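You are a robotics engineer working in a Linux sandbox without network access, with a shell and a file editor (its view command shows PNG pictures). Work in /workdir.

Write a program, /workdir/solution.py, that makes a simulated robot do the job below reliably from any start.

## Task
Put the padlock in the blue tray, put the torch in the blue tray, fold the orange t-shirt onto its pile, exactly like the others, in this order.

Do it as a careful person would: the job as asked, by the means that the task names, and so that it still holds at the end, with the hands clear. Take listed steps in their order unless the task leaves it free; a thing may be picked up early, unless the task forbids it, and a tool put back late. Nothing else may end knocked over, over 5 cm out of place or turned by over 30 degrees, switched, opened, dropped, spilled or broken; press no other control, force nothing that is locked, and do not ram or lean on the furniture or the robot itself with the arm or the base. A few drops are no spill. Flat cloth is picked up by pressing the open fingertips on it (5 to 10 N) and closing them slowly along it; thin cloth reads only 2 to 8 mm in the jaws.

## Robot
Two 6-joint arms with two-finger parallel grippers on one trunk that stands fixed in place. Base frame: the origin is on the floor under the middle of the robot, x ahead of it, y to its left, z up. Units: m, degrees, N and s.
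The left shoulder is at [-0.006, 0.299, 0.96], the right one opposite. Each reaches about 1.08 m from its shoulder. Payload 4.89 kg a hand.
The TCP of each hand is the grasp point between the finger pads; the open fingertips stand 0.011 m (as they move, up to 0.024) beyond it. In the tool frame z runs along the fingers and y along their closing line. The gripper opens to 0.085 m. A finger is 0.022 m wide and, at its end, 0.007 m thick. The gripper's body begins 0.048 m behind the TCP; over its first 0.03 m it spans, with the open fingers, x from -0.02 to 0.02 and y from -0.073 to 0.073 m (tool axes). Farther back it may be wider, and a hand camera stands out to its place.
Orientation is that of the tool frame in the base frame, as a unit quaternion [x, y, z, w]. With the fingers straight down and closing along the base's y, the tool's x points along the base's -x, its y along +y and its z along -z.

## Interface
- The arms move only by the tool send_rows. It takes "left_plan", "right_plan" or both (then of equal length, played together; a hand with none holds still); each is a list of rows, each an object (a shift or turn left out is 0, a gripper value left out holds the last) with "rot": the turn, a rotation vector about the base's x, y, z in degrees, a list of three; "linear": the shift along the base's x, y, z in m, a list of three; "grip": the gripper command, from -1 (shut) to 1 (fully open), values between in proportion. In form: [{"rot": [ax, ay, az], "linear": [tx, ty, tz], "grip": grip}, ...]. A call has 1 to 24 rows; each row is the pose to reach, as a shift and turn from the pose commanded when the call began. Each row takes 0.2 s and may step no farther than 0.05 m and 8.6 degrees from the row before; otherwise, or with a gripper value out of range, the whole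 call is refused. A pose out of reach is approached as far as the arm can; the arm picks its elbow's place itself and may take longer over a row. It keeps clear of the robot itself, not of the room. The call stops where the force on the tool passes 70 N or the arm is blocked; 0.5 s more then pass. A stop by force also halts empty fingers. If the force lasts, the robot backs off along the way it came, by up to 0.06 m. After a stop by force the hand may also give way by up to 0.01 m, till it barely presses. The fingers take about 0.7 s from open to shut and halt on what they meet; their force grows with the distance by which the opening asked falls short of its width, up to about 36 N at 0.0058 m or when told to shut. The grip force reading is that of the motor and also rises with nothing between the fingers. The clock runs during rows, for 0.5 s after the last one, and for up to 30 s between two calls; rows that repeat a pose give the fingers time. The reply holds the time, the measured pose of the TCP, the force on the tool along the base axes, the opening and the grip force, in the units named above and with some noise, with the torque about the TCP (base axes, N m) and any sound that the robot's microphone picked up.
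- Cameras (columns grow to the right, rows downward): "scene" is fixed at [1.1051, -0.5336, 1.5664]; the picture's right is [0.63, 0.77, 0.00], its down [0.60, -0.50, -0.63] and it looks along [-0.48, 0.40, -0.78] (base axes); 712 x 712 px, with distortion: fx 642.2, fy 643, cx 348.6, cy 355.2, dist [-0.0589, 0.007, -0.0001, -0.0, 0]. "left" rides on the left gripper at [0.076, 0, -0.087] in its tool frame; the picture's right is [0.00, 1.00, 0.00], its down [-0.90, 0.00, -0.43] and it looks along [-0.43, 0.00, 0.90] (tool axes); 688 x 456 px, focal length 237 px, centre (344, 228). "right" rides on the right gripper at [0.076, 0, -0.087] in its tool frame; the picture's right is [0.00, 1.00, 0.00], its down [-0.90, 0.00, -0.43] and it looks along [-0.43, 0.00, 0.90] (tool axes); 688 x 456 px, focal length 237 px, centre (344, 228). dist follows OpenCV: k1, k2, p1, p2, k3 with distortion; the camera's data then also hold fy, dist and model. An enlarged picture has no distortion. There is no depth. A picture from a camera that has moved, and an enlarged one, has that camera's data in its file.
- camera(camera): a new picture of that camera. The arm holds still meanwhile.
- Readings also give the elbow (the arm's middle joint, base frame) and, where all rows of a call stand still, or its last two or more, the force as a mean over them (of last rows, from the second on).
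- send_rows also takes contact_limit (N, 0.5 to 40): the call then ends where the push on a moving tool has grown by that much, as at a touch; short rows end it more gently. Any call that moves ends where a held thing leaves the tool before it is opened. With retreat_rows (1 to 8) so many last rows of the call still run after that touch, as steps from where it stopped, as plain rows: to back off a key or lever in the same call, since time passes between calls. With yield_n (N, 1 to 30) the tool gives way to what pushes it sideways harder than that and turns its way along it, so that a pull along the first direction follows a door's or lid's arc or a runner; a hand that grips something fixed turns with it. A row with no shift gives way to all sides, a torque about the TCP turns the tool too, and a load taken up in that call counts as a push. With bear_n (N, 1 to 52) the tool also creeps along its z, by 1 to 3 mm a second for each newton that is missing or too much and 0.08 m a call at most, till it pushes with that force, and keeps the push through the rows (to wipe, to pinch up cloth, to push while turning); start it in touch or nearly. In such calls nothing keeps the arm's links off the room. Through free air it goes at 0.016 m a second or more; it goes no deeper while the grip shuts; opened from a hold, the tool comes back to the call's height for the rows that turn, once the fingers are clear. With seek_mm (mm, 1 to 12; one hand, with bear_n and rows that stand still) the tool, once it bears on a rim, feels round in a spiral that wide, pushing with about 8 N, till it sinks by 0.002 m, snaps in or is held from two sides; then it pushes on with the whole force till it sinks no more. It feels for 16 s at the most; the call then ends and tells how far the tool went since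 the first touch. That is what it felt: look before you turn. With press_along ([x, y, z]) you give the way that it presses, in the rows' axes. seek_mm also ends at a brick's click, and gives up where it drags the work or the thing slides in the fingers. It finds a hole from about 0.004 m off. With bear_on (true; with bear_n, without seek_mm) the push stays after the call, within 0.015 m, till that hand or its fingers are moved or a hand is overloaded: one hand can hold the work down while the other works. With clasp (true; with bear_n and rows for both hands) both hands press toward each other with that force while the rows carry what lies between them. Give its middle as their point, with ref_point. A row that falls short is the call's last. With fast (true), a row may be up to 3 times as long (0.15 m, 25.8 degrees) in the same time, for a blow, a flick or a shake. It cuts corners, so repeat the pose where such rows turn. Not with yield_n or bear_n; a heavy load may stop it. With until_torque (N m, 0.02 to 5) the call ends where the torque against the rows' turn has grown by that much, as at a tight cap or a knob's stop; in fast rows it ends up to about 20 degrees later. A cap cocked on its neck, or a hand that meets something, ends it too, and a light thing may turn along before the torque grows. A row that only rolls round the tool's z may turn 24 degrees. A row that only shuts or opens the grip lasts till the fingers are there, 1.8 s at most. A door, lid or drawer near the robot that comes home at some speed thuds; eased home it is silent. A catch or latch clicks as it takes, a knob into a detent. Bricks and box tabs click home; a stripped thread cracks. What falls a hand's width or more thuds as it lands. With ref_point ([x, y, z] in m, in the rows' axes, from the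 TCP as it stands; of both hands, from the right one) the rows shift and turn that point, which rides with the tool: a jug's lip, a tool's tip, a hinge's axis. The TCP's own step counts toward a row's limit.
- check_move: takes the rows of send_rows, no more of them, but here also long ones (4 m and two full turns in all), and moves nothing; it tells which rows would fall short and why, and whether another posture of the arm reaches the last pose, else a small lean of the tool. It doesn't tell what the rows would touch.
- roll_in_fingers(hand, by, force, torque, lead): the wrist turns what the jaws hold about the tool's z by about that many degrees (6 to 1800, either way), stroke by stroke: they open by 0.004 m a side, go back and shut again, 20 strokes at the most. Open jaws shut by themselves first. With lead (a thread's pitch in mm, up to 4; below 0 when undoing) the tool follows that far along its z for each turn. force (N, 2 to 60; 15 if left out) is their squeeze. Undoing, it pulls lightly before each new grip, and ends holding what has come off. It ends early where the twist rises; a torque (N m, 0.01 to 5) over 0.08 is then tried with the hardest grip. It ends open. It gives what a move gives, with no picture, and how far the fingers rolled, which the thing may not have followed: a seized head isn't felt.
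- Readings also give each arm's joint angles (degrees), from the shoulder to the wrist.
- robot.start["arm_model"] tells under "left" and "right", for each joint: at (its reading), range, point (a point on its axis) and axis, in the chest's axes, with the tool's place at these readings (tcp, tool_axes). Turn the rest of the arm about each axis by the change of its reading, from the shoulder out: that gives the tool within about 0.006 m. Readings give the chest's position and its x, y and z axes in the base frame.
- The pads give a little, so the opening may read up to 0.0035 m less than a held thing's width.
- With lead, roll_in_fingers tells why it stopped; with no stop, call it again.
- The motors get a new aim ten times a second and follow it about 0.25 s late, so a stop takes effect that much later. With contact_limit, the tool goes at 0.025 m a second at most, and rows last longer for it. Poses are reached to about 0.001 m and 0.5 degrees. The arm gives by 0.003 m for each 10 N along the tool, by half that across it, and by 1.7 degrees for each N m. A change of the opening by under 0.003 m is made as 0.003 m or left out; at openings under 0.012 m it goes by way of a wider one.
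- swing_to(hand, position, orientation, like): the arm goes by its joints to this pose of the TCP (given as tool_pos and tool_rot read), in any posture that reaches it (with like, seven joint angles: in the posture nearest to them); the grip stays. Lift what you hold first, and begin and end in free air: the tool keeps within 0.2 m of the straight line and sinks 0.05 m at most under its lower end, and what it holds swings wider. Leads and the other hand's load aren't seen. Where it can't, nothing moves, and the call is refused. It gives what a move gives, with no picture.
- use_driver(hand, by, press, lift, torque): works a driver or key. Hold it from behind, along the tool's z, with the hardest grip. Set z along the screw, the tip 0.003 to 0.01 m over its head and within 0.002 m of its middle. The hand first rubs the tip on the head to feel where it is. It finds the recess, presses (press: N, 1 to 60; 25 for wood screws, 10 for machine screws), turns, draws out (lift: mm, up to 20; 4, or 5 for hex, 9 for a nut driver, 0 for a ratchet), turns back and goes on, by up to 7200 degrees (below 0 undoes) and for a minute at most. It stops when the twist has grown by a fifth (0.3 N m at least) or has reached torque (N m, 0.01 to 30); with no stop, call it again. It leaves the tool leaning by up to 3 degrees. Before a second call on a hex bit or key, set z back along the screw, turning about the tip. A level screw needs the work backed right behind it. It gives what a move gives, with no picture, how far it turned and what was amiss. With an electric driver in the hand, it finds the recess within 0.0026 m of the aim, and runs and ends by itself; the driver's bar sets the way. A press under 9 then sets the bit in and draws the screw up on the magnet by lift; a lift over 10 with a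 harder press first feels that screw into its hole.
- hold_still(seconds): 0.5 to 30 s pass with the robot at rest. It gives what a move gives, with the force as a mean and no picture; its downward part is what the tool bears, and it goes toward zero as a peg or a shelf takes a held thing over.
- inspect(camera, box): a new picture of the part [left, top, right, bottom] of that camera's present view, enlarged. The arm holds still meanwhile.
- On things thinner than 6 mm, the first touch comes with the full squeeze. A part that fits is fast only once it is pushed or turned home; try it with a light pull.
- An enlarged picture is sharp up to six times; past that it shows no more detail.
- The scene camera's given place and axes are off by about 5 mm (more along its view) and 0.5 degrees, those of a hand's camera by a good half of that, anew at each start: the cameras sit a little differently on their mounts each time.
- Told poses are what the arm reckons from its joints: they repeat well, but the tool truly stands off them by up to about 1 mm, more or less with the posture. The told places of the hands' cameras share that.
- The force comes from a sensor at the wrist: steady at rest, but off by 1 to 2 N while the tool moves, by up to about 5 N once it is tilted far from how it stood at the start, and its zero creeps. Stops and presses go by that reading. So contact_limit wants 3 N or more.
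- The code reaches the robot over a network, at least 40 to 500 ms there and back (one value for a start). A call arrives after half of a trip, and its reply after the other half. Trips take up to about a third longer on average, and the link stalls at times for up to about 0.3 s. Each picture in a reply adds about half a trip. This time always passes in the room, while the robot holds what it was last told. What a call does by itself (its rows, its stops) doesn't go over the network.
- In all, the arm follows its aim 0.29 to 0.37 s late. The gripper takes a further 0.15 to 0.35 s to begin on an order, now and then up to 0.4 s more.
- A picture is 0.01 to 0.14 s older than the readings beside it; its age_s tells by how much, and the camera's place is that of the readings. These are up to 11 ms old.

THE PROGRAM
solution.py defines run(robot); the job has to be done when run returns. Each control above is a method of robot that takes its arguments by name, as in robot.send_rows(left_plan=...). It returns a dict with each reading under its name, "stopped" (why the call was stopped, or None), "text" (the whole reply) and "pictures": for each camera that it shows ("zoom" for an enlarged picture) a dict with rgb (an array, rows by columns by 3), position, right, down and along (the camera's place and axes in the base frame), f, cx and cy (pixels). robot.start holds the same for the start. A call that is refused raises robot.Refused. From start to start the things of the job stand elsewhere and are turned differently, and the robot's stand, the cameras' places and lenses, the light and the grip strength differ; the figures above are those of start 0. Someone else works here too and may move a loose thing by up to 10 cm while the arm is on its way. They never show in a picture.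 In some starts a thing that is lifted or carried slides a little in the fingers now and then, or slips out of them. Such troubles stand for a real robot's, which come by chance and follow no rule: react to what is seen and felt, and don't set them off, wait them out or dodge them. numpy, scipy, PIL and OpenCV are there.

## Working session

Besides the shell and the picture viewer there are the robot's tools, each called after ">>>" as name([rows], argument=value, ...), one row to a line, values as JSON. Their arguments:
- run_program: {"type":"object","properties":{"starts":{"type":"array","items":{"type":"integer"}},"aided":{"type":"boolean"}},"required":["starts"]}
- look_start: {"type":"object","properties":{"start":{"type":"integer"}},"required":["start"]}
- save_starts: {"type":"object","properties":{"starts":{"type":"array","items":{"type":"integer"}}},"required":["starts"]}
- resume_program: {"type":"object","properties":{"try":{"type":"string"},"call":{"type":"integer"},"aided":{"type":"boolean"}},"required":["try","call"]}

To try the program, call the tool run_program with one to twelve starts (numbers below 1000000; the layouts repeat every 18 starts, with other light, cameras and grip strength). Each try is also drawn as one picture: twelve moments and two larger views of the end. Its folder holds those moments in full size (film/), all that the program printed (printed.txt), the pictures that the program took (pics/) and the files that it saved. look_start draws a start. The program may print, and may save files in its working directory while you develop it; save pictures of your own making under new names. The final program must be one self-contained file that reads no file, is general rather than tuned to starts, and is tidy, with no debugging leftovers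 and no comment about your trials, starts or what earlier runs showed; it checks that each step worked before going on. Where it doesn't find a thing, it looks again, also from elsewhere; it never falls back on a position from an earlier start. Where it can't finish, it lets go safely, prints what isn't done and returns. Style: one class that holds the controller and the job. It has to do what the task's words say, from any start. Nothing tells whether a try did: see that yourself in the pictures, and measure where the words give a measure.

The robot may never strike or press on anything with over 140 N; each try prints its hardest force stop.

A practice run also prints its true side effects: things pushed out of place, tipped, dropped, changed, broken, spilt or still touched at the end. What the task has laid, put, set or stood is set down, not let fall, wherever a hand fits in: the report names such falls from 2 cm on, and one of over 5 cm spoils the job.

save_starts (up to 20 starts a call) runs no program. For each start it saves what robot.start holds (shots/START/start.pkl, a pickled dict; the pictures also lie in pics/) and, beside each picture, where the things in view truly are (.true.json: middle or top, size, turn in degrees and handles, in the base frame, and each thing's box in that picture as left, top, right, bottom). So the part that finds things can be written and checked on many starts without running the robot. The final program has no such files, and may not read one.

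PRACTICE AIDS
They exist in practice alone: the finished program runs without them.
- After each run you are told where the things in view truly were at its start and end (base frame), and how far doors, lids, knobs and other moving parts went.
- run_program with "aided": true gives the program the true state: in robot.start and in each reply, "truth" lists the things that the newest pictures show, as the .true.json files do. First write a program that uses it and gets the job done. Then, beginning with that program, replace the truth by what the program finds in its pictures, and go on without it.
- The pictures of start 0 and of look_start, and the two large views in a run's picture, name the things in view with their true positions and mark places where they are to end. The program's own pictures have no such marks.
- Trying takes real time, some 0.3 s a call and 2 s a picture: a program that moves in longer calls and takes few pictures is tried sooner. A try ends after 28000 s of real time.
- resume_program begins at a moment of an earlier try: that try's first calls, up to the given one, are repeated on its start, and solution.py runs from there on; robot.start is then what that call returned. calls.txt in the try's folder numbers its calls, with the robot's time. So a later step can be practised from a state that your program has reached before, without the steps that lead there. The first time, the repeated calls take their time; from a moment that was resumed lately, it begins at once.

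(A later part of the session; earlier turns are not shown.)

View /workdir/view/c1.png

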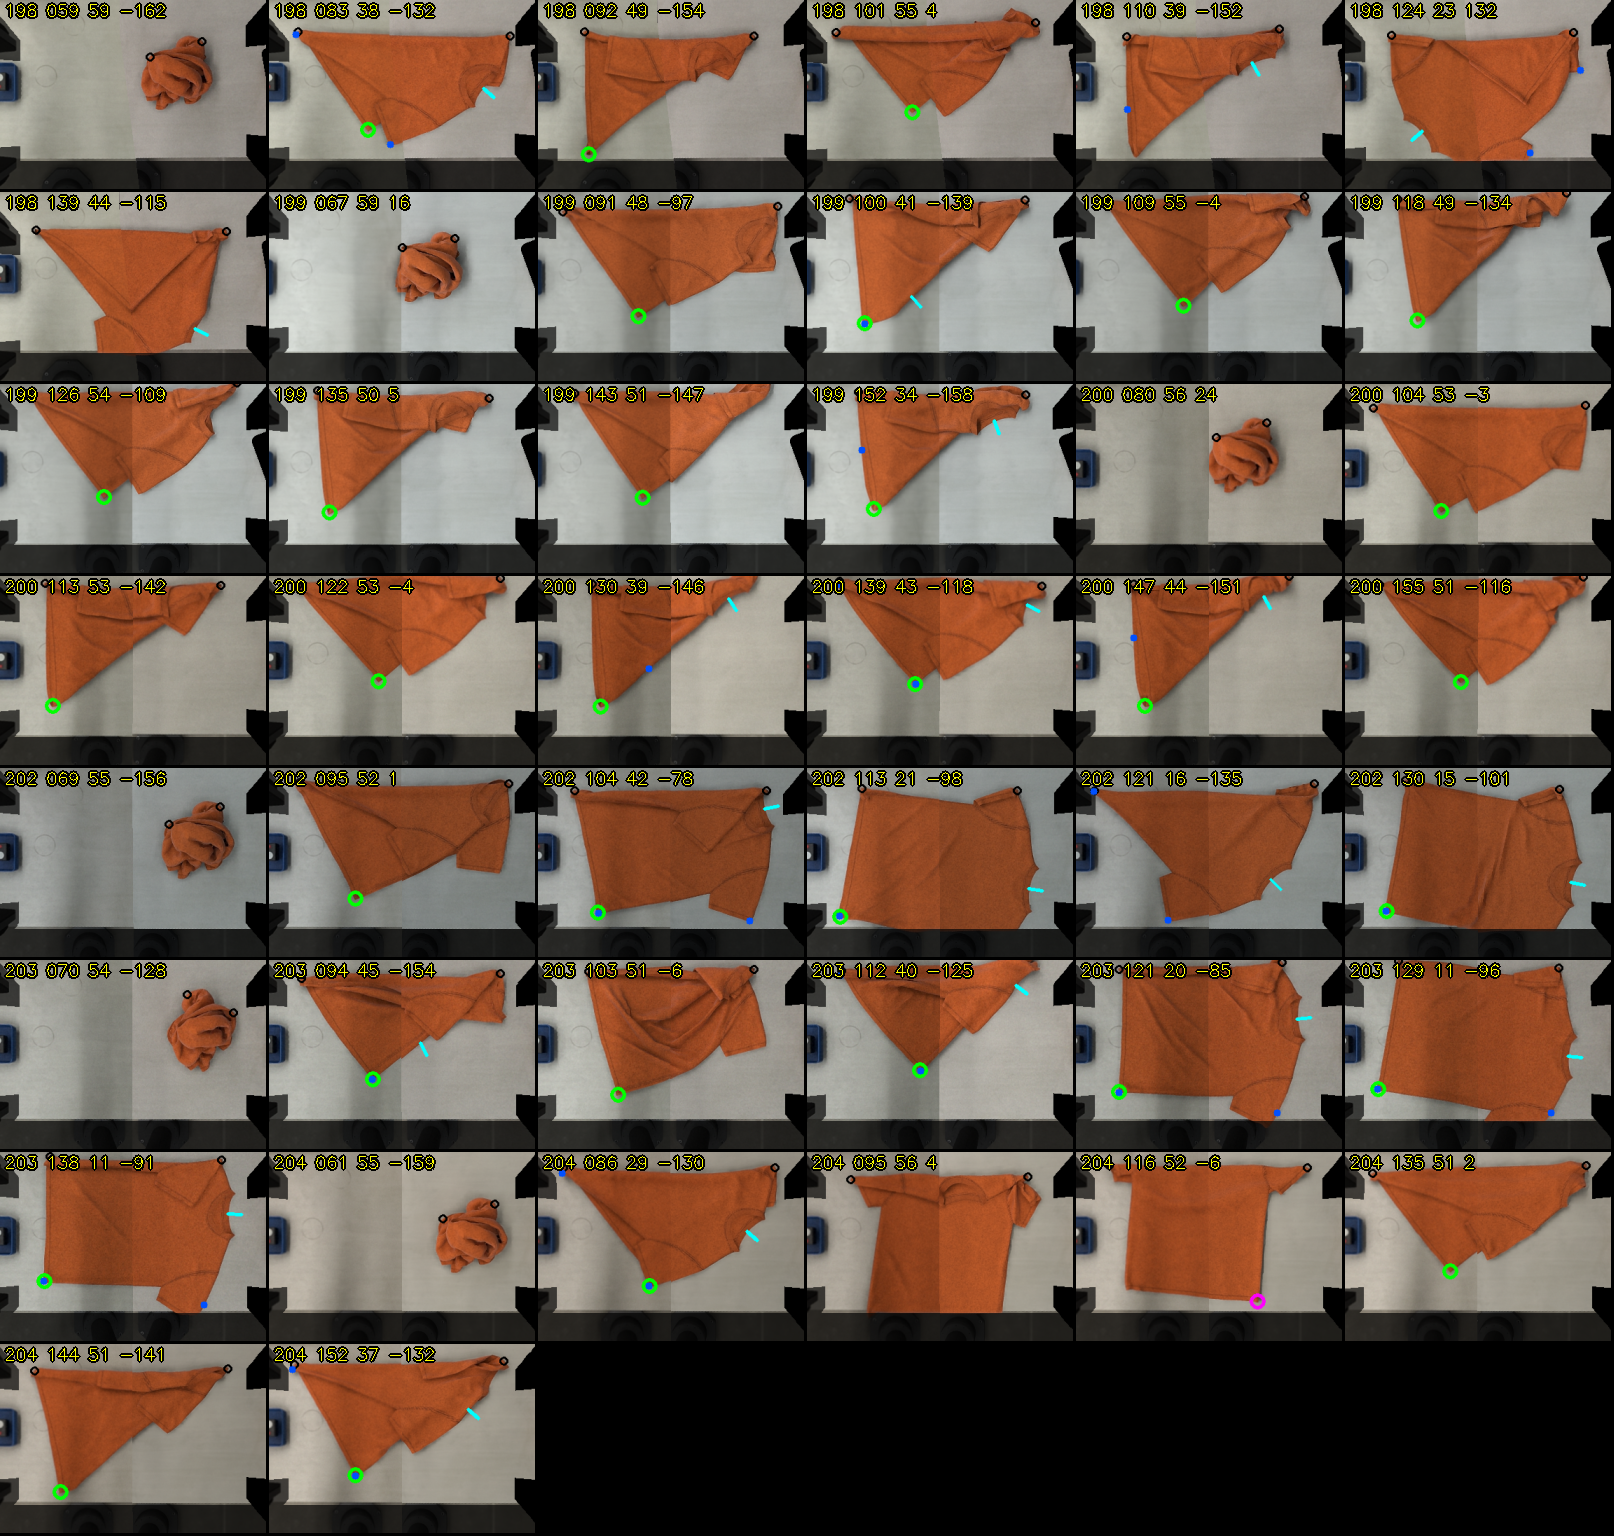

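View /workdir/view/c2.png

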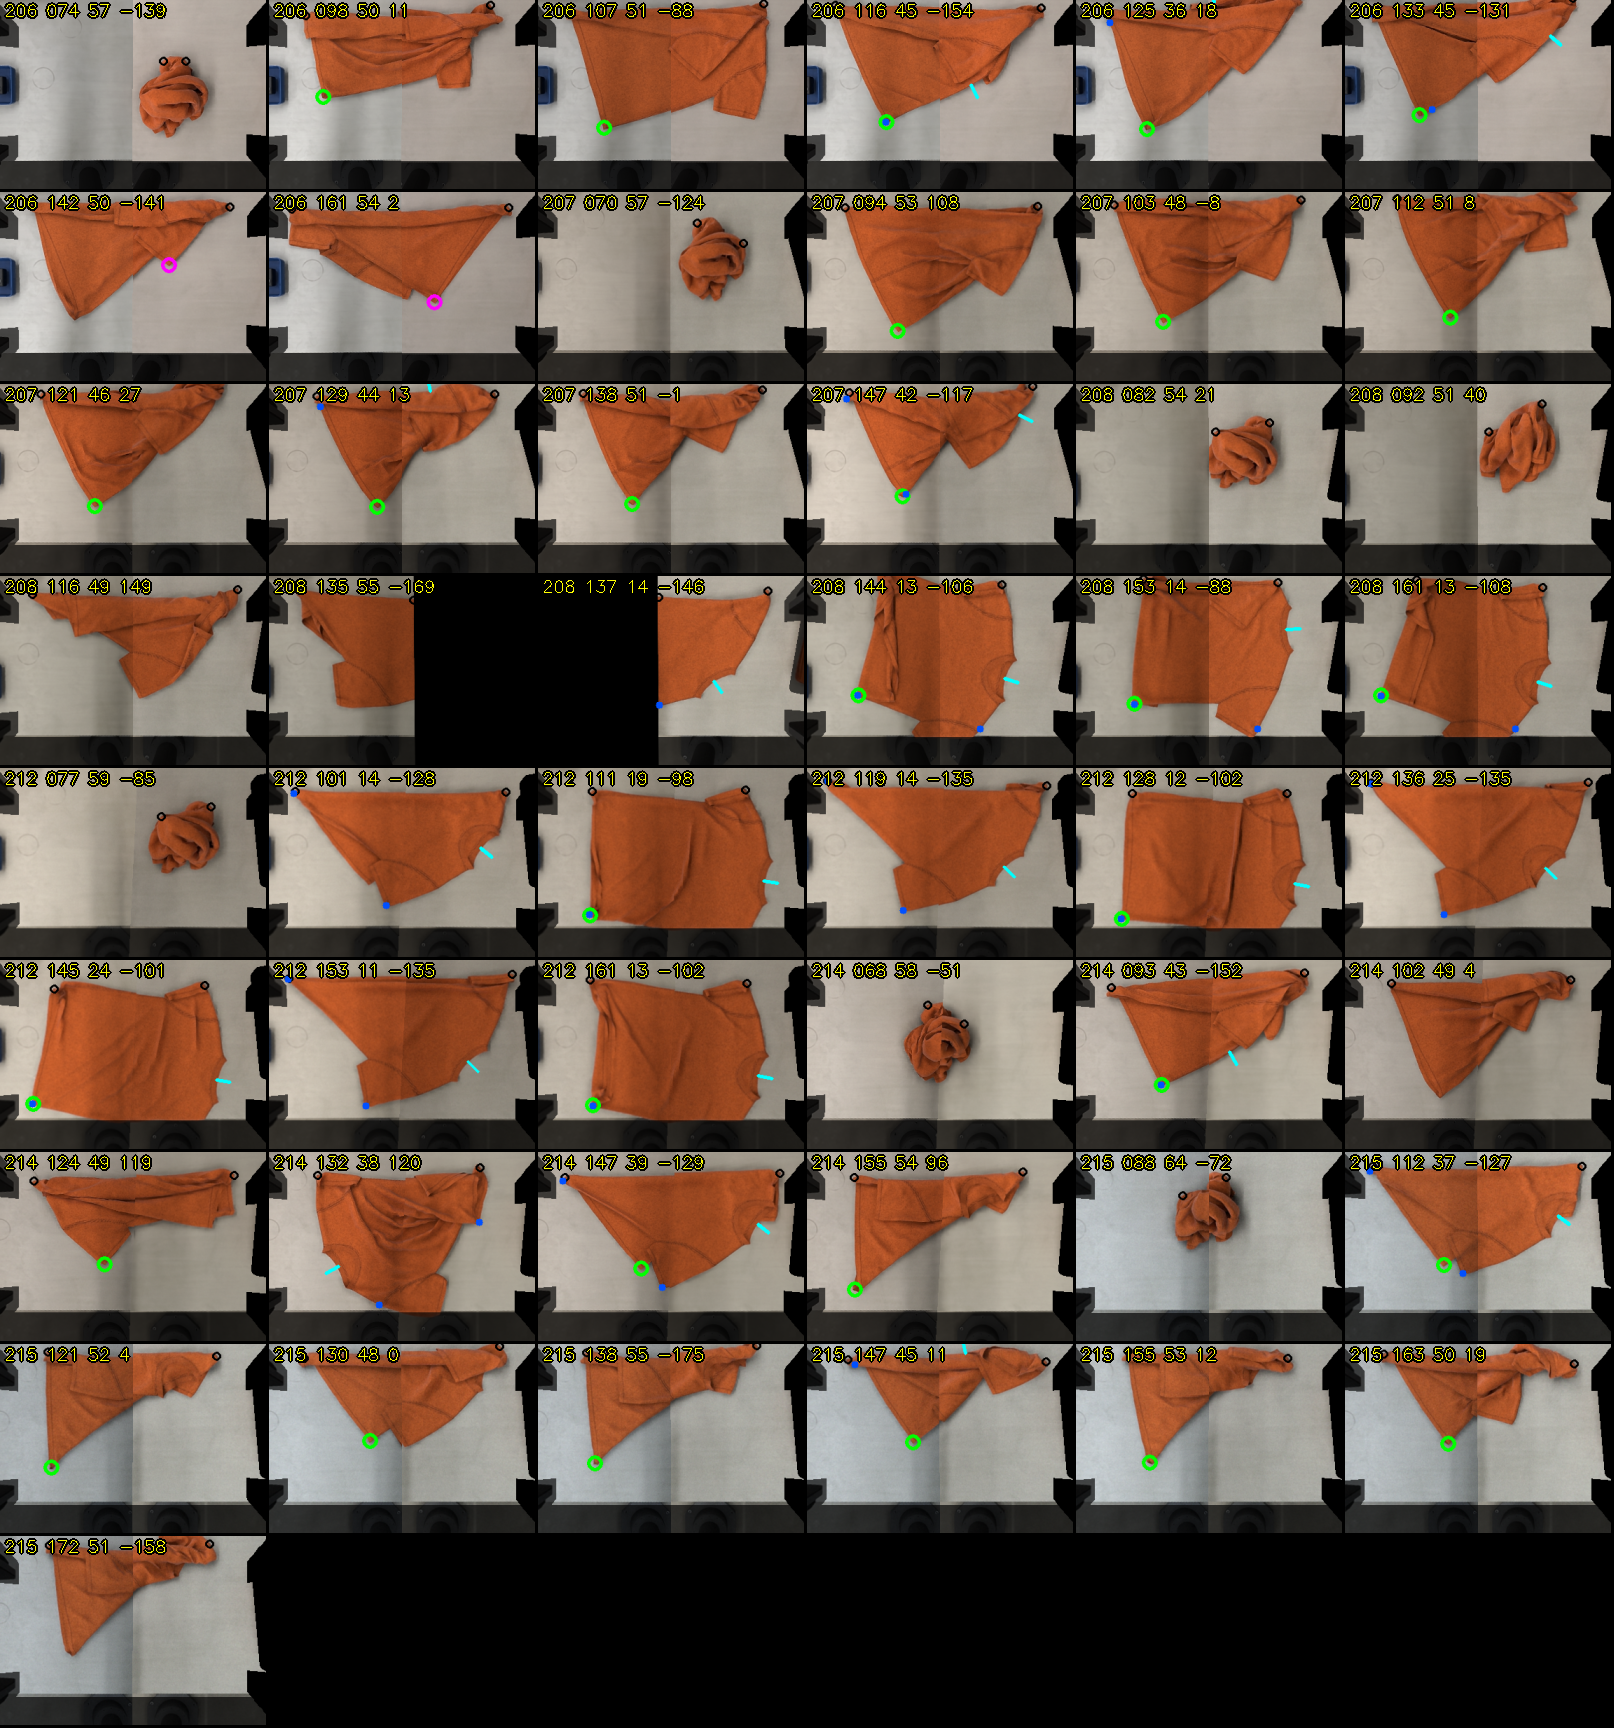

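```bash
cd /workdir && wc -l core.py core_012.py devtail.py && sed -n 1,420p core.py
```

```text
  1328 core.py
  1224 core_012.py
    45 devtail.py
  2597 total
"""Puts the padlock and the torch in the blue tray, then folds the orange t-shirt onto its pile."""
import contextlib
import itertools

import cv2
import numpy as np
from scipy import ndimage
from scipy.spatial.transform import Rotation as Rot

HANDS = ("left", "right")
SIDE = {"left": 1, "right": -1}
OTHER = {"left": "right", "right": "left"}
UP = np.array([0.0, 0.0, 1.0])
TABLE = 0.74
OPEN, PINCH = 0.085, 0.045
JOINT_LOW = np.array([-165, -90, 8, -60, 14, -170])
JOINT_HIGH = np.array([165, 107, 155, 268, 160, 170])
FINGER_OUTLINE = np.array([(0, 456), (95, 340), (165, 322), (208, 283), (238, 257), (272, 257), (272, 298),
                           (247, 347), (258, 400), (285, 377), (344, 377), (344, 456)])
THINGS = {"padlock": dict(height=0.019, width=0.042, length=0.038, overhang=0.015),
          "torch": dict(height=0.028, width=0.042, length=0.062, overhang=0.0)}
TRAY_RIM, TRAY_FLOOR, TRAY_INSIDE = 0.035, 0.004, np.array([0.16, 0.12])
CARRY = 0.046
PILE_LENGTH, PILE_WIDTH, PILE_HEIGHT = 0.35, 0.28, 0.03
SHIRT_LENGTH, NECK_DEPTH = 0.68, 0.025
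COLLAR_SHOWS, NECK_FITS = 0.013, 0.0046
FOLD_LINE, NEAT = 0.152, 0.03
PATIENCE = 1200
TO_AND_FRO = ((0.12, 0.33), (0.27, 0.22), (0.21, 0.25), (0.15, 0.265), (0.11, 0.25), (-0.115, 0.035), (-0.14, 0.02))
HALF_NECK = np.array([(0, 0), (0.001, 0.02), (0.006, 0.042), (0.014, 0.06), (0.024, 0.075), (0.009, 0.089), (-0.016, 0.16)])


class Setback(Exception):
    """A step did not work out; the caller looks again and starts over."""


# ---------------------------------------------------------------- geometry

def unit(v):
    v = np.asarray(v, float)
    return v / (np.linalg.norm(v) + 1e-12)


def at(p, z):
    return np.array([p[0], p[1], z], float)


def heading(v):
    return np.degrees(np.arctan2(v[1], v[0]))


def toward(angle):
    return np.array([np.cos(np.radians(angle)), np.sin(np.radians(angle)), 0.0])


def wrap(angle, period=360):
    return (angle + period / 2) % period - period / 2


def gap(a, b):
    return float(np.hypot(a[0] - b[0], a[1] - b[1]))


def turned(yaw=0.0, lean=0.0):
    """Fingers down, closing across the heading yaw, their tips leaning toward it."""
    return Rot.from_euler("ZY", [yaw, 180 - lean], degrees=True)


def shoulder(hand):
    return np.array([0.06, 0.42 * SIDE[hand], 0.96])


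def joints(hand, position, rotation):
    """The arm's six angles for a tool pose, elbow up, or None beyond its reach."""
    side, axes = SIDE[hand], rotation.as_matrix()
    along = axes[:, 2]
    wrist = position - 0.242 * along - shoulder(hand)
    radius = np.hypot(wrist[0], wrist[1])
    if radius < 0.2:
        return None
    swing = np.arctan2(wrist[1], wrist[0]) + side * np.arcsin(0.134 / radius)
    outward = np.array([np.cos(swing), np.sin(swing), 0.0])
    sideways = np.array([-outward[1], outward[0], 0.0])
    rise = np.arctan2(along @ outward, -along[2])
    link = outward * np.cos(rise) + UP * np.sin(rise)
    out, up = wrist @ outward - 0.1 * np.cos(rise), wrist[2] - 0.1 * np.sin(rise)
    bend = (out ** 2 + up ** 2 - 0.425 ** 2 - 0.392 ** 2) / (2 * 0.425 * 0.392)
    if abs(bend) > 1:
        return None
    elbow = np.arccos(bend)
    lift = np.arctan2(out, up) - np.arctan2(0.392 * np.sin(elbow), 0.425 + 0.392 * np.cos(elbow))
    roll = np.arctan2(side * (link @ axes[:, 1]) * -1, -link @ axes[:, 0])
    return np.degrees([-side * swing, lift, elbow, rise + lift + elbow, np.arccos(-side * along @ sideways), roll])


def reachable(hand, position, rotation, elbow=8):
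    q = joints(hand, position, rotation)
    return q is not None and q[2] > elbow and bool(np.all(q > JOINT_LOW) and np.all(q < JOINT_HIGH))


def attitude(hand, position, rotation):
    """A rotation as the fingers' lean along x and y and their twist, counted within the wrist's range."""
    along = rotation.apply(UP)
    lean = np.degrees(np.arccos(np.clip(-along[2], -1, 1))) * unit(along[:2])
    upright = Rot.from_rotvec([lean[1], -lean[0], 0], degrees=True).inv() * rotation
    outward = heading(position - shoulder(hand)) + 10 * SIDE[hand]
    return np.array([*lean, outward + wrap(heading(upright.apply([-1.0, 0, 0])) - outward)])


def from_attitude(values):
    values = np.asarray(values, float)
    x, y, twist = np.moveaxis(values, -1, 0)
    return (Rot.from_rotvec(np.stack([y, -x, 0 * x], -1), degrees=True)
            * Rot.from_euler("ZY", np.stack([twist, 0 * twist + 180], -1), degrees=True))


def held(hand, position, twist, least=0.0):
    """The nearest pose with this twist; it leans outward no more than the arm's reach calls for."""
    outward = unit((np.array(position, float) - shoulder(hand))[:2])
    leans = np.arange(least, 80, 4.0)
    rotations = from_attitude(np.column_stack([np.outer(leans, outward), np.full(len(leans), twist)]))
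    for short in np.arange(0, 0.5, 0.01):
        place = position - short * at(outward, 0)
        for elbow in (32, 14):
            for index in range(len(leans)):
                if reachable(hand, place, rotations[index], elbow):
                    return place, rotations[index]
    raise Setback("a place is out of reach")


def above(hand, position, rotation):
    """A pose from which the hand can come down to this one."""
    return held(hand, position + 0.14 * UP, attitude(hand, position, rotation)[2])


def tips_at(hand, spot, twist, least=0.0):
    """The pose that holds the shut fingertips at spot."""
    rotation = held(hand, spot + 0.02 * UP, twist, least)[1]
    lean = np.degrees(np.arccos(min(1, -rotation.apply(UP)[2])))
    return held(hand, spot - tip_length(0) * rotation.apply(UP), twist, lean)


def span(z):
    """How far from its shoulder's axis a hand can hold cloth at this height."""
    return np.sqrt(1.045 ** 2 - (z - 0.93) ** 2)


def farthest(hand, y, z):
    """The greatest x at which a hand can hold cloth at this y and height."""
    return shoulder(hand)[0] + np.sqrt(max(0, span(z) ** 2 - (y - shoulder(hand)[1]) ** 2))


def pinch_pose(hand, spot, closing, opening, prefer=0.0, floor=TABLE, least=0):
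    """The pose with both fingertips on the floor at spot, closing as nearly as may be along that heading."""
    outward = heading(at(spot, 0) - shoulder(hand))
    for swerve in sorted(range(-90, 90, 10), key=abs):
        for yaw in sorted((closing + swerve + 90, closing + swerve - 90), key=lambda a: abs(wrap(a - prefer))):
            for lean in range(least, 45, 4):
                rotation = turned(yaw, lean * np.sign(np.cos(np.radians(yaw - outward))))
                position = tcp_for(at(spot, floor), rotation, opening)
                if (reachable(hand, position, rotation, 20) and reachable(hand, position + 0.06 * UP, rotation, 12)
                        and abs(joints(hand, position, rotation)[5]) < 150):
                    return position, rotation
    raise Setback("a place is out of reach")


def tip_length(opening):
    """How far the fingertips stand beyond the TCP at this opening."""
    return 0.024 - 0.057 + np.sqrt(0.057 ** 2 - (opening / 2 - 0.005) ** 2)


def tcp_for(spot, rotation, opening):
    """The TCP at which the lowest edge of the fingertips is at spot."""
    along, across = rotation.apply(UP), rotation.apply([1.0, 0.0, 0.0])
    return spot - along * tip_length(opening) + 0.011 * across * np.clip(across[2] * 8, -1, 1)


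# ---------------------------------------------------------------- pictures

def project(picture, points):
    rays = points - picture["position"]
    depth = rays @ picture["along"]
    ahead = np.maximum(depth, 1e-3)
    x, y = rays @ picture["right"] / ahead, rays @ picture["down"] / ahead
    if "dist" in picture:
        r2 = np.minimum(x * x + y * y, 3)
        stretch = 1 + picture["dist"][0] * r2 + picture["dist"][1] * r2 ** 2
        x, y = x * stretch, y * stretch
    column = np.where(depth > 1e-3, picture["cx"] + picture["f"] * x - 0.5, -1e4)
    return np.stack([column, picture["cy"] + picture.get("fy", picture["f"]) * y - 0.5], -1)


def plan_view(picture, low, high, cell, z=TABLE):
    """The picture laid on the level z: rows run along x, columns along y, from the corner low."""
    x, y = np.meshgrid(np.arange(low[0], high[0], cell), np.arange(low[1], high[1], cell), indexing="ij")
    pixels = project(picture, np.stack([x, y, np.full_like(x, z)], -1)).astype(np.float32)
    clear = picture.get("clear", np.ones(picture["rgb"].shape[:2], np.uint8))
    return dict(rgb=cv2.remap(picture["rgb"], pixels, None, cv2.INTER_LINEAR),
                seen=cv2.remap(clear, pixels, None, cv2.INTER_NEAREST) > 0,
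                low=np.array(low[:2], float), cell=cell, x=x, y=y)


def channels(view):
    return cv2.split(cv2.GaussianBlur(view["rgb"], (0, 0), 0.8).astype(np.float32))


def colour_mask(view, name, darkness=0.55):
    r, g, b = channels(view)
    if name == "cloth":
        mask = (r > 1.5 * g) & (r > 1.8 * b) & (r - g > 12) & (g > 0.75 * b)
    elif name == "tray":
        mask = (b > 1.5 * r) & (b > 1.2 * g) & (b - r > 14)
    elif name == "padlock":
        mask = (g > 1.4 * b) & (r > 0.95 * g) & (r < 1.55 * g) & (g - b > 16)
    else:
        plain = view["seen"] & (np.abs(r - b) < 0.25 * g)
        grey = np.percentile(g[plain], 60) if plain.any() else 0
        mask = (g < darkness * grey) & (np.abs(r - b) < 8 + 0.25 * g) & ~grown(colour_mask(view, "tray"), 1)
    return mask & view["seen"]


def pieces(view, mask, least):
    """The mask's connected parts of at least that area, holes filled, the largest first."""
    outlines = cv2.findContours(mask.astype(np.uint8), cv2.RETR_EXTERNAL, cv2.CHAIN_APPROX_NONE)[0]
    found = []
    for outline in outlines:
        area = cv2.contourArea(outline) * view["cell"] ** 2
        if area >= least:
            filled = cv2.drawContours(np.zeros(mask.shape, np.uint8), [outline], 0, 1, -1) > 0
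            found.append(dict(area=area, mask=filled, outline=view["low"] + outline[:, 0, ::-1] * view["cell"]))
    return sorted(found, key=lambda piece: -piece["area"])


def rectangle(points):
    """The least rectangle round the points: its middle, the heading of its long side, length and width."""
    middle, (first, second), angle = cv2.minAreaRect((points * 1000).astype(np.float32))
    if first < second:
        first, second, angle = second, first, angle + 90
    return dict(middle=np.array(middle) / 1000, yaw=wrap(angle, 180), length=first / 1000, width=second / 1000)


def patch(view, middle, yaw, length, width):
    """The cells of a view that lie in a rectangle."""
    c, s = toward(yaw)[:2]
    dx, dy = view["x"] - middle[0], view["y"] - middle[1]
    return (np.abs(dx * c + dy * s) < length / 2) & (np.abs(dy * c - dx * s) < width / 2)


def grown(mask, cells):
    size = 2 * int(cells) + 1
    return cv2.dilate(mask.astype(np.uint8), cv2.getStructuringElement(cv2.MORPH_ELLIPSE, (size, size))) > 0


def shrunk(mask, cells):
    return ~grown(~mask, cells)


def find_tray(picture, low, high, cell):
    view = plan_view(picture, low, high, cell, TABLE + TRAY_RIM)
    for piece in pieces(view, shrunk(grown(colour_mask(view, "tray"), 2), 2), 0.012):
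        box = rectangle(piece["outline"])
        if 0.155 < box["length"] < 0.21 and 0.115 < box["width"] < 0.17:
            return box
    return None


def refit_tray(picture, tray):
    """The tray's place from a picture that shows only a part of it, or None if it shows too little."""
    view = plan_view(picture, tray["middle"] - 0.24, tray["middle"] + 0.24, 0.002, TABLE + TRAY_RIM)
    blue = colour_mask(view, "tray")
    for piece in pieces(view, blue, 0.002):
        blue |= piece["mask"]
    votes = np.where(blue, 1, -1).astype(np.float32) * view["seen"]
    middle = np.array(votes.shape) // 2
    best = (0.003 / 0.002 ** 2, None)
    for turn in (0, -3, 3, -6, 6, -10, 10, -15, 15, -21, 21, -28, 28):
        shape = patch(view, view["low"] + middle * 0.002, tray["yaw"] + turn, 0.17, 0.13)
        shape = shape[middle[0] - 55:middle[0] + 56, middle[1] - 55:middle[1] + 56]
        score = cv2.matchTemplate(votes, shape.astype(np.float32), cv2.TM_CCORR)
        rows, columns = np.indices(score.shape) + 55
        score -= 2 * np.hypot(rows - middle[0], columns - middle[1]) + 6 * abs(turn)
        index = np.unravel_index(np.argmax(score), score.shape)
        if score[index] > best[0]:
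            best = (score[index], dict(tray, middle=view["low"] + (np.array(index) + 55) * 0.002, yaw=tray["yaw"] + turn))
    return best[1]


def find_thing(picture, name, low, high, cell):
    """The padlock's body or the torch: its middle and the heading of its length."""
    size = THINGS[name]
    view = plan_view(picture, low, high, cell, TABLE + size["height"] - 0.002)
    r, g, b = channels(view)
    masks = [shrunk(grown(colour_mask(view, name, darkness), 0.003 / cell), 0.003 / cell)
             for darkness in ((0.55, 0.44, 0.35, 0.28) if name == "torch" else (None,))]
    best = None
    for piece in (piece for mask in masks for piece in pieces(view, mask, 0.3 * size["width"] * size["length"])):
        box = rectangle(piece["outline"])
        box["misfit"] = (abs(box["length"] - max(size["length"], size["width"]))
                         + abs(box["width"] - min(size["length"], size["width"])))
        inside = np.all(box["middle"] > view["low"] + 0.03) and np.all(box["middle"] < np.array(high) - 0.03)
        if box["misfit"] > 0.05 or not inside or (grown(piece["mask"], 2) & ~view["seen"]).any():
            continue
        if name == "torch":
            top = patch(view, box["middle"], box["yaw"], 0.8 * box["length"], 0.7 * box["width"])
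            lens = top & (np.minimum(r, b) > 2 * np.percentile(g[top], 25) + 10)
            if lens.sum() * cell ** 2 < 0.00012:
                box["misfit"] += 0.03
        if box["misfit"] < (0.05 if best is None else best["misfit"]):
            best = box
    if best is not None and name == "padlock":
        brass = grown(masks[0], 0.003 / cell)
        edges = np.hypot(cv2.Sobel(r, -1, 1, 0), cv2.Sobel(r, -1, 0, 1)) * ~brass
        best["yaw"] = max((best["yaw"] + turn for turn in (0, 90, 180, 270)), key=lambda yaw: np.percentile(edges[
            patch(view, best["middle"] + 0.036 * toward(yaw)[:2], yaw, 0.022, 0.034)], 60))
    return best


def find_pile(picture, low, high, cell, yaws=range(-90, 90, 5), height=PILE_HEIGHT):
    """The folded pile: the place where a rectangle of its size covers smooth cloth and has bare table round it."""
    view = plan_view(picture, low, high, cell, TABLE + height)
    cloth = colour_mask(view, "cloth")
    shade = np.log(channels(view)[0] + 10)
    rough = cv2.blur(np.abs(shade - cv2.blur(shade, (5, 5))) * shrunk(cloth, 3), (5, 5)) > 0.02
    inner = np.where(cloth, np.where(rough, -0.5, 1), -1).astype(np.float32) * view["seen"]
    outer = (view["seen"] & ~cloth).astype(np.float32)
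    reach = int(0.27 / cell)
    inner, outer = (cv2.copyMakeBorder(votes, *[reach] * 4, cv2.BORDER_CONSTANT) for votes in (inner, outer))
    steps = np.arange(-reach, reach + 1) * cell
    stencil = dict(zip("xy", np.meshgrid(steps, steps, indexing="ij")))
    best = (0.7 * PILE_LENGTH * PILE_WIDTH / cell ** 2, None)
    for yaw in yaws:
        body = patch(stencil, (0, 0), yaw, PILE_LENGTH, PILE_WIDTH)
        rim = patch(stencil, (0, 0), yaw, PILE_LENGTH + 0.06, PILE_WIDTH + 0.06) & ~body
        score = (cv2.matchTemplate(inner, body.astype(np.float32), cv2.TM_CCORR)
                 + cv2.matchTemplate(outer, rim.astype(np.float32), cv2.TM_CCORR) / 2)
        index = np.unravel_index(np.argmax(score), score.shape)
        if score[index] > best[0]:
            best = (score[index], dict(middle=view["low"] + np.array(index) * cell, yaw=float(yaw),
                                       length=PILE_LENGTH, width=PILE_WIDTH))
    return best[1]


def corners(box):
    along, across = toward(box["yaw"])[:2] * box["length"] / 2, toward(box["yaw"] + 90)[:2] * box["width"] / 2
    return box["middle"] + np.array([along + across, along - across, -along - across, -along + across])


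def find_near_edge(views):
    """The x of the table's edge on the robot's side: the nearest long straight step in brightness."""
    steps = []
    for view in views:
        grey = np.log(channels(view)[1] + 8)
        step = np.zeros_like(grey)
        step[2:-2] = np.clip(grey[4:] - grey[:-4], -0.15, 0.15)
        steps.append(np.where(shrunk(view["seen"], 3), step, 0))
    profile = np.abs(np.hstack(steps).sum(axis=1))
    xs = views[0]["x"][:, 0]
    profile[xs > 0.72] = 0
    profile = ndimage.uniform_filter1d(profile, 3)
    return float(xs[np.argmax(profile)])


def find_left_end(picture, edge, tray):
    """The y at which the table ends beyond the tray."""
    y = tray["middle"][1]
    view = plan_view(picture, (edge + 0.03, y + 0.1), (edge + 0.45, y + 0.75), 0.0025)
    grey = np.log(channels(view)[1] + 8)
    step = np.zeros_like(grey)
    step[:, 2:-2] = np.clip(grey[:, 4:] - grey[:, :-4], -0.15, 0.15)
    profile = np.abs((step * shrunk(view["seen"], 3)).mean(axis=0))
    return float(view["y"][0, np.argmax(profile > 0.6 * profile.max())])


def trace(line, spacing):
    """Evenly spaced points along a polyline."""
    lengths = np.concatenate([[0], np.cumsum(np.linalg.norm(np.diff(line, axis=0), axis=1))])
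    steps = np.arange(spacing / 2, lengths[-1], spacing)
    return np.column_stack([np.interp(steps, lengths, line[:, axis]) for axis in (0, 1)])


def lookup(view, values, points):
    cells = np.rint((points - view["low"]) / view["cell"]).astype(int)
    return values[np.clip(cells[..., 0], 0, values.shape[0] - 1), np.clip(cells[..., 1], 0, values.shape[1] - 1)]


def placed(frame, along, across=0.0):
    """The point at these offsets from a frame's origin."""
    return frame["middle"] + along * toward(frame["yaw"])[:2] + across * toward(frame["yaw"] + 90)[:2]


def extreme(outline, direction):
    return outline[np.argmax(outline @ np.asarray(direction, float)[:2])]


def find_neck(view, expected, spread=40):
    """Where the outline fits the back neckline with its two peaks: its middle, the heading it opens to, the misfit."""
    shape = trace(np.vstack([HALF_NECK[:0:-1] * (1, -1), HALF_NECK]), 0.007)
    tangents = np.gradient(shape, axis=0)
    normals = tangents[:, ::-1] * (1, -1) / np.linalg.norm(tangents, axis=1, keepdims=True)
    probes = np.stack([shape + 0.005 * normals, shape - 0.005 * normals])
    mask = view["shirt"]["mask"]
    distance = (ndimage.distance_transform_edt(~mask) - ndimage.distance_transform_edt(mask)) * view["cell"]
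    distance[~view["known"]] = np.nan

    def best_of(anchors, yaws):
        axes = np.array([[toward(yaw)[:2], toward(yaw + 90)[:2]] for yaw in yaws])
        values = lookup(view, distance, anchors[:, None, None, None] + probes @ axes[:, None])
        misses = (np.abs(values[:, :, 0] - 0.006) + np.abs(values[:, :, 1] + 0.006)) / 2
        misfit = np.nan_to_num(np.minimum(misses, 0.01), nan=0.007).mean(axis=2)
        anchor, turn = np.unravel_index(np.argmin(misfit), misfit.shape)
        return dict(middle=anchors[anchor], yaw=float(yaws[turn]), misfit=float(misfit[anchor, turn]))

    rough = best_of(view["shirt"]["outline"][::2], expected + np.arange(-spread, spread + 1, 4))
    shifts = np.mgrid[-3:4, -3:4].reshape(2, -1).T * 0.0015
    return best_of(rough["middle"] + shifts, rough["yaw"] + np.arange(-3, 4))


def on_shirt(neck, down, across=0.0):
    """The point of the shirt that lies this far down from the neck's peaks and across from its middle."""
    return placed(neck, NECK_DEPTH - down, across)
```

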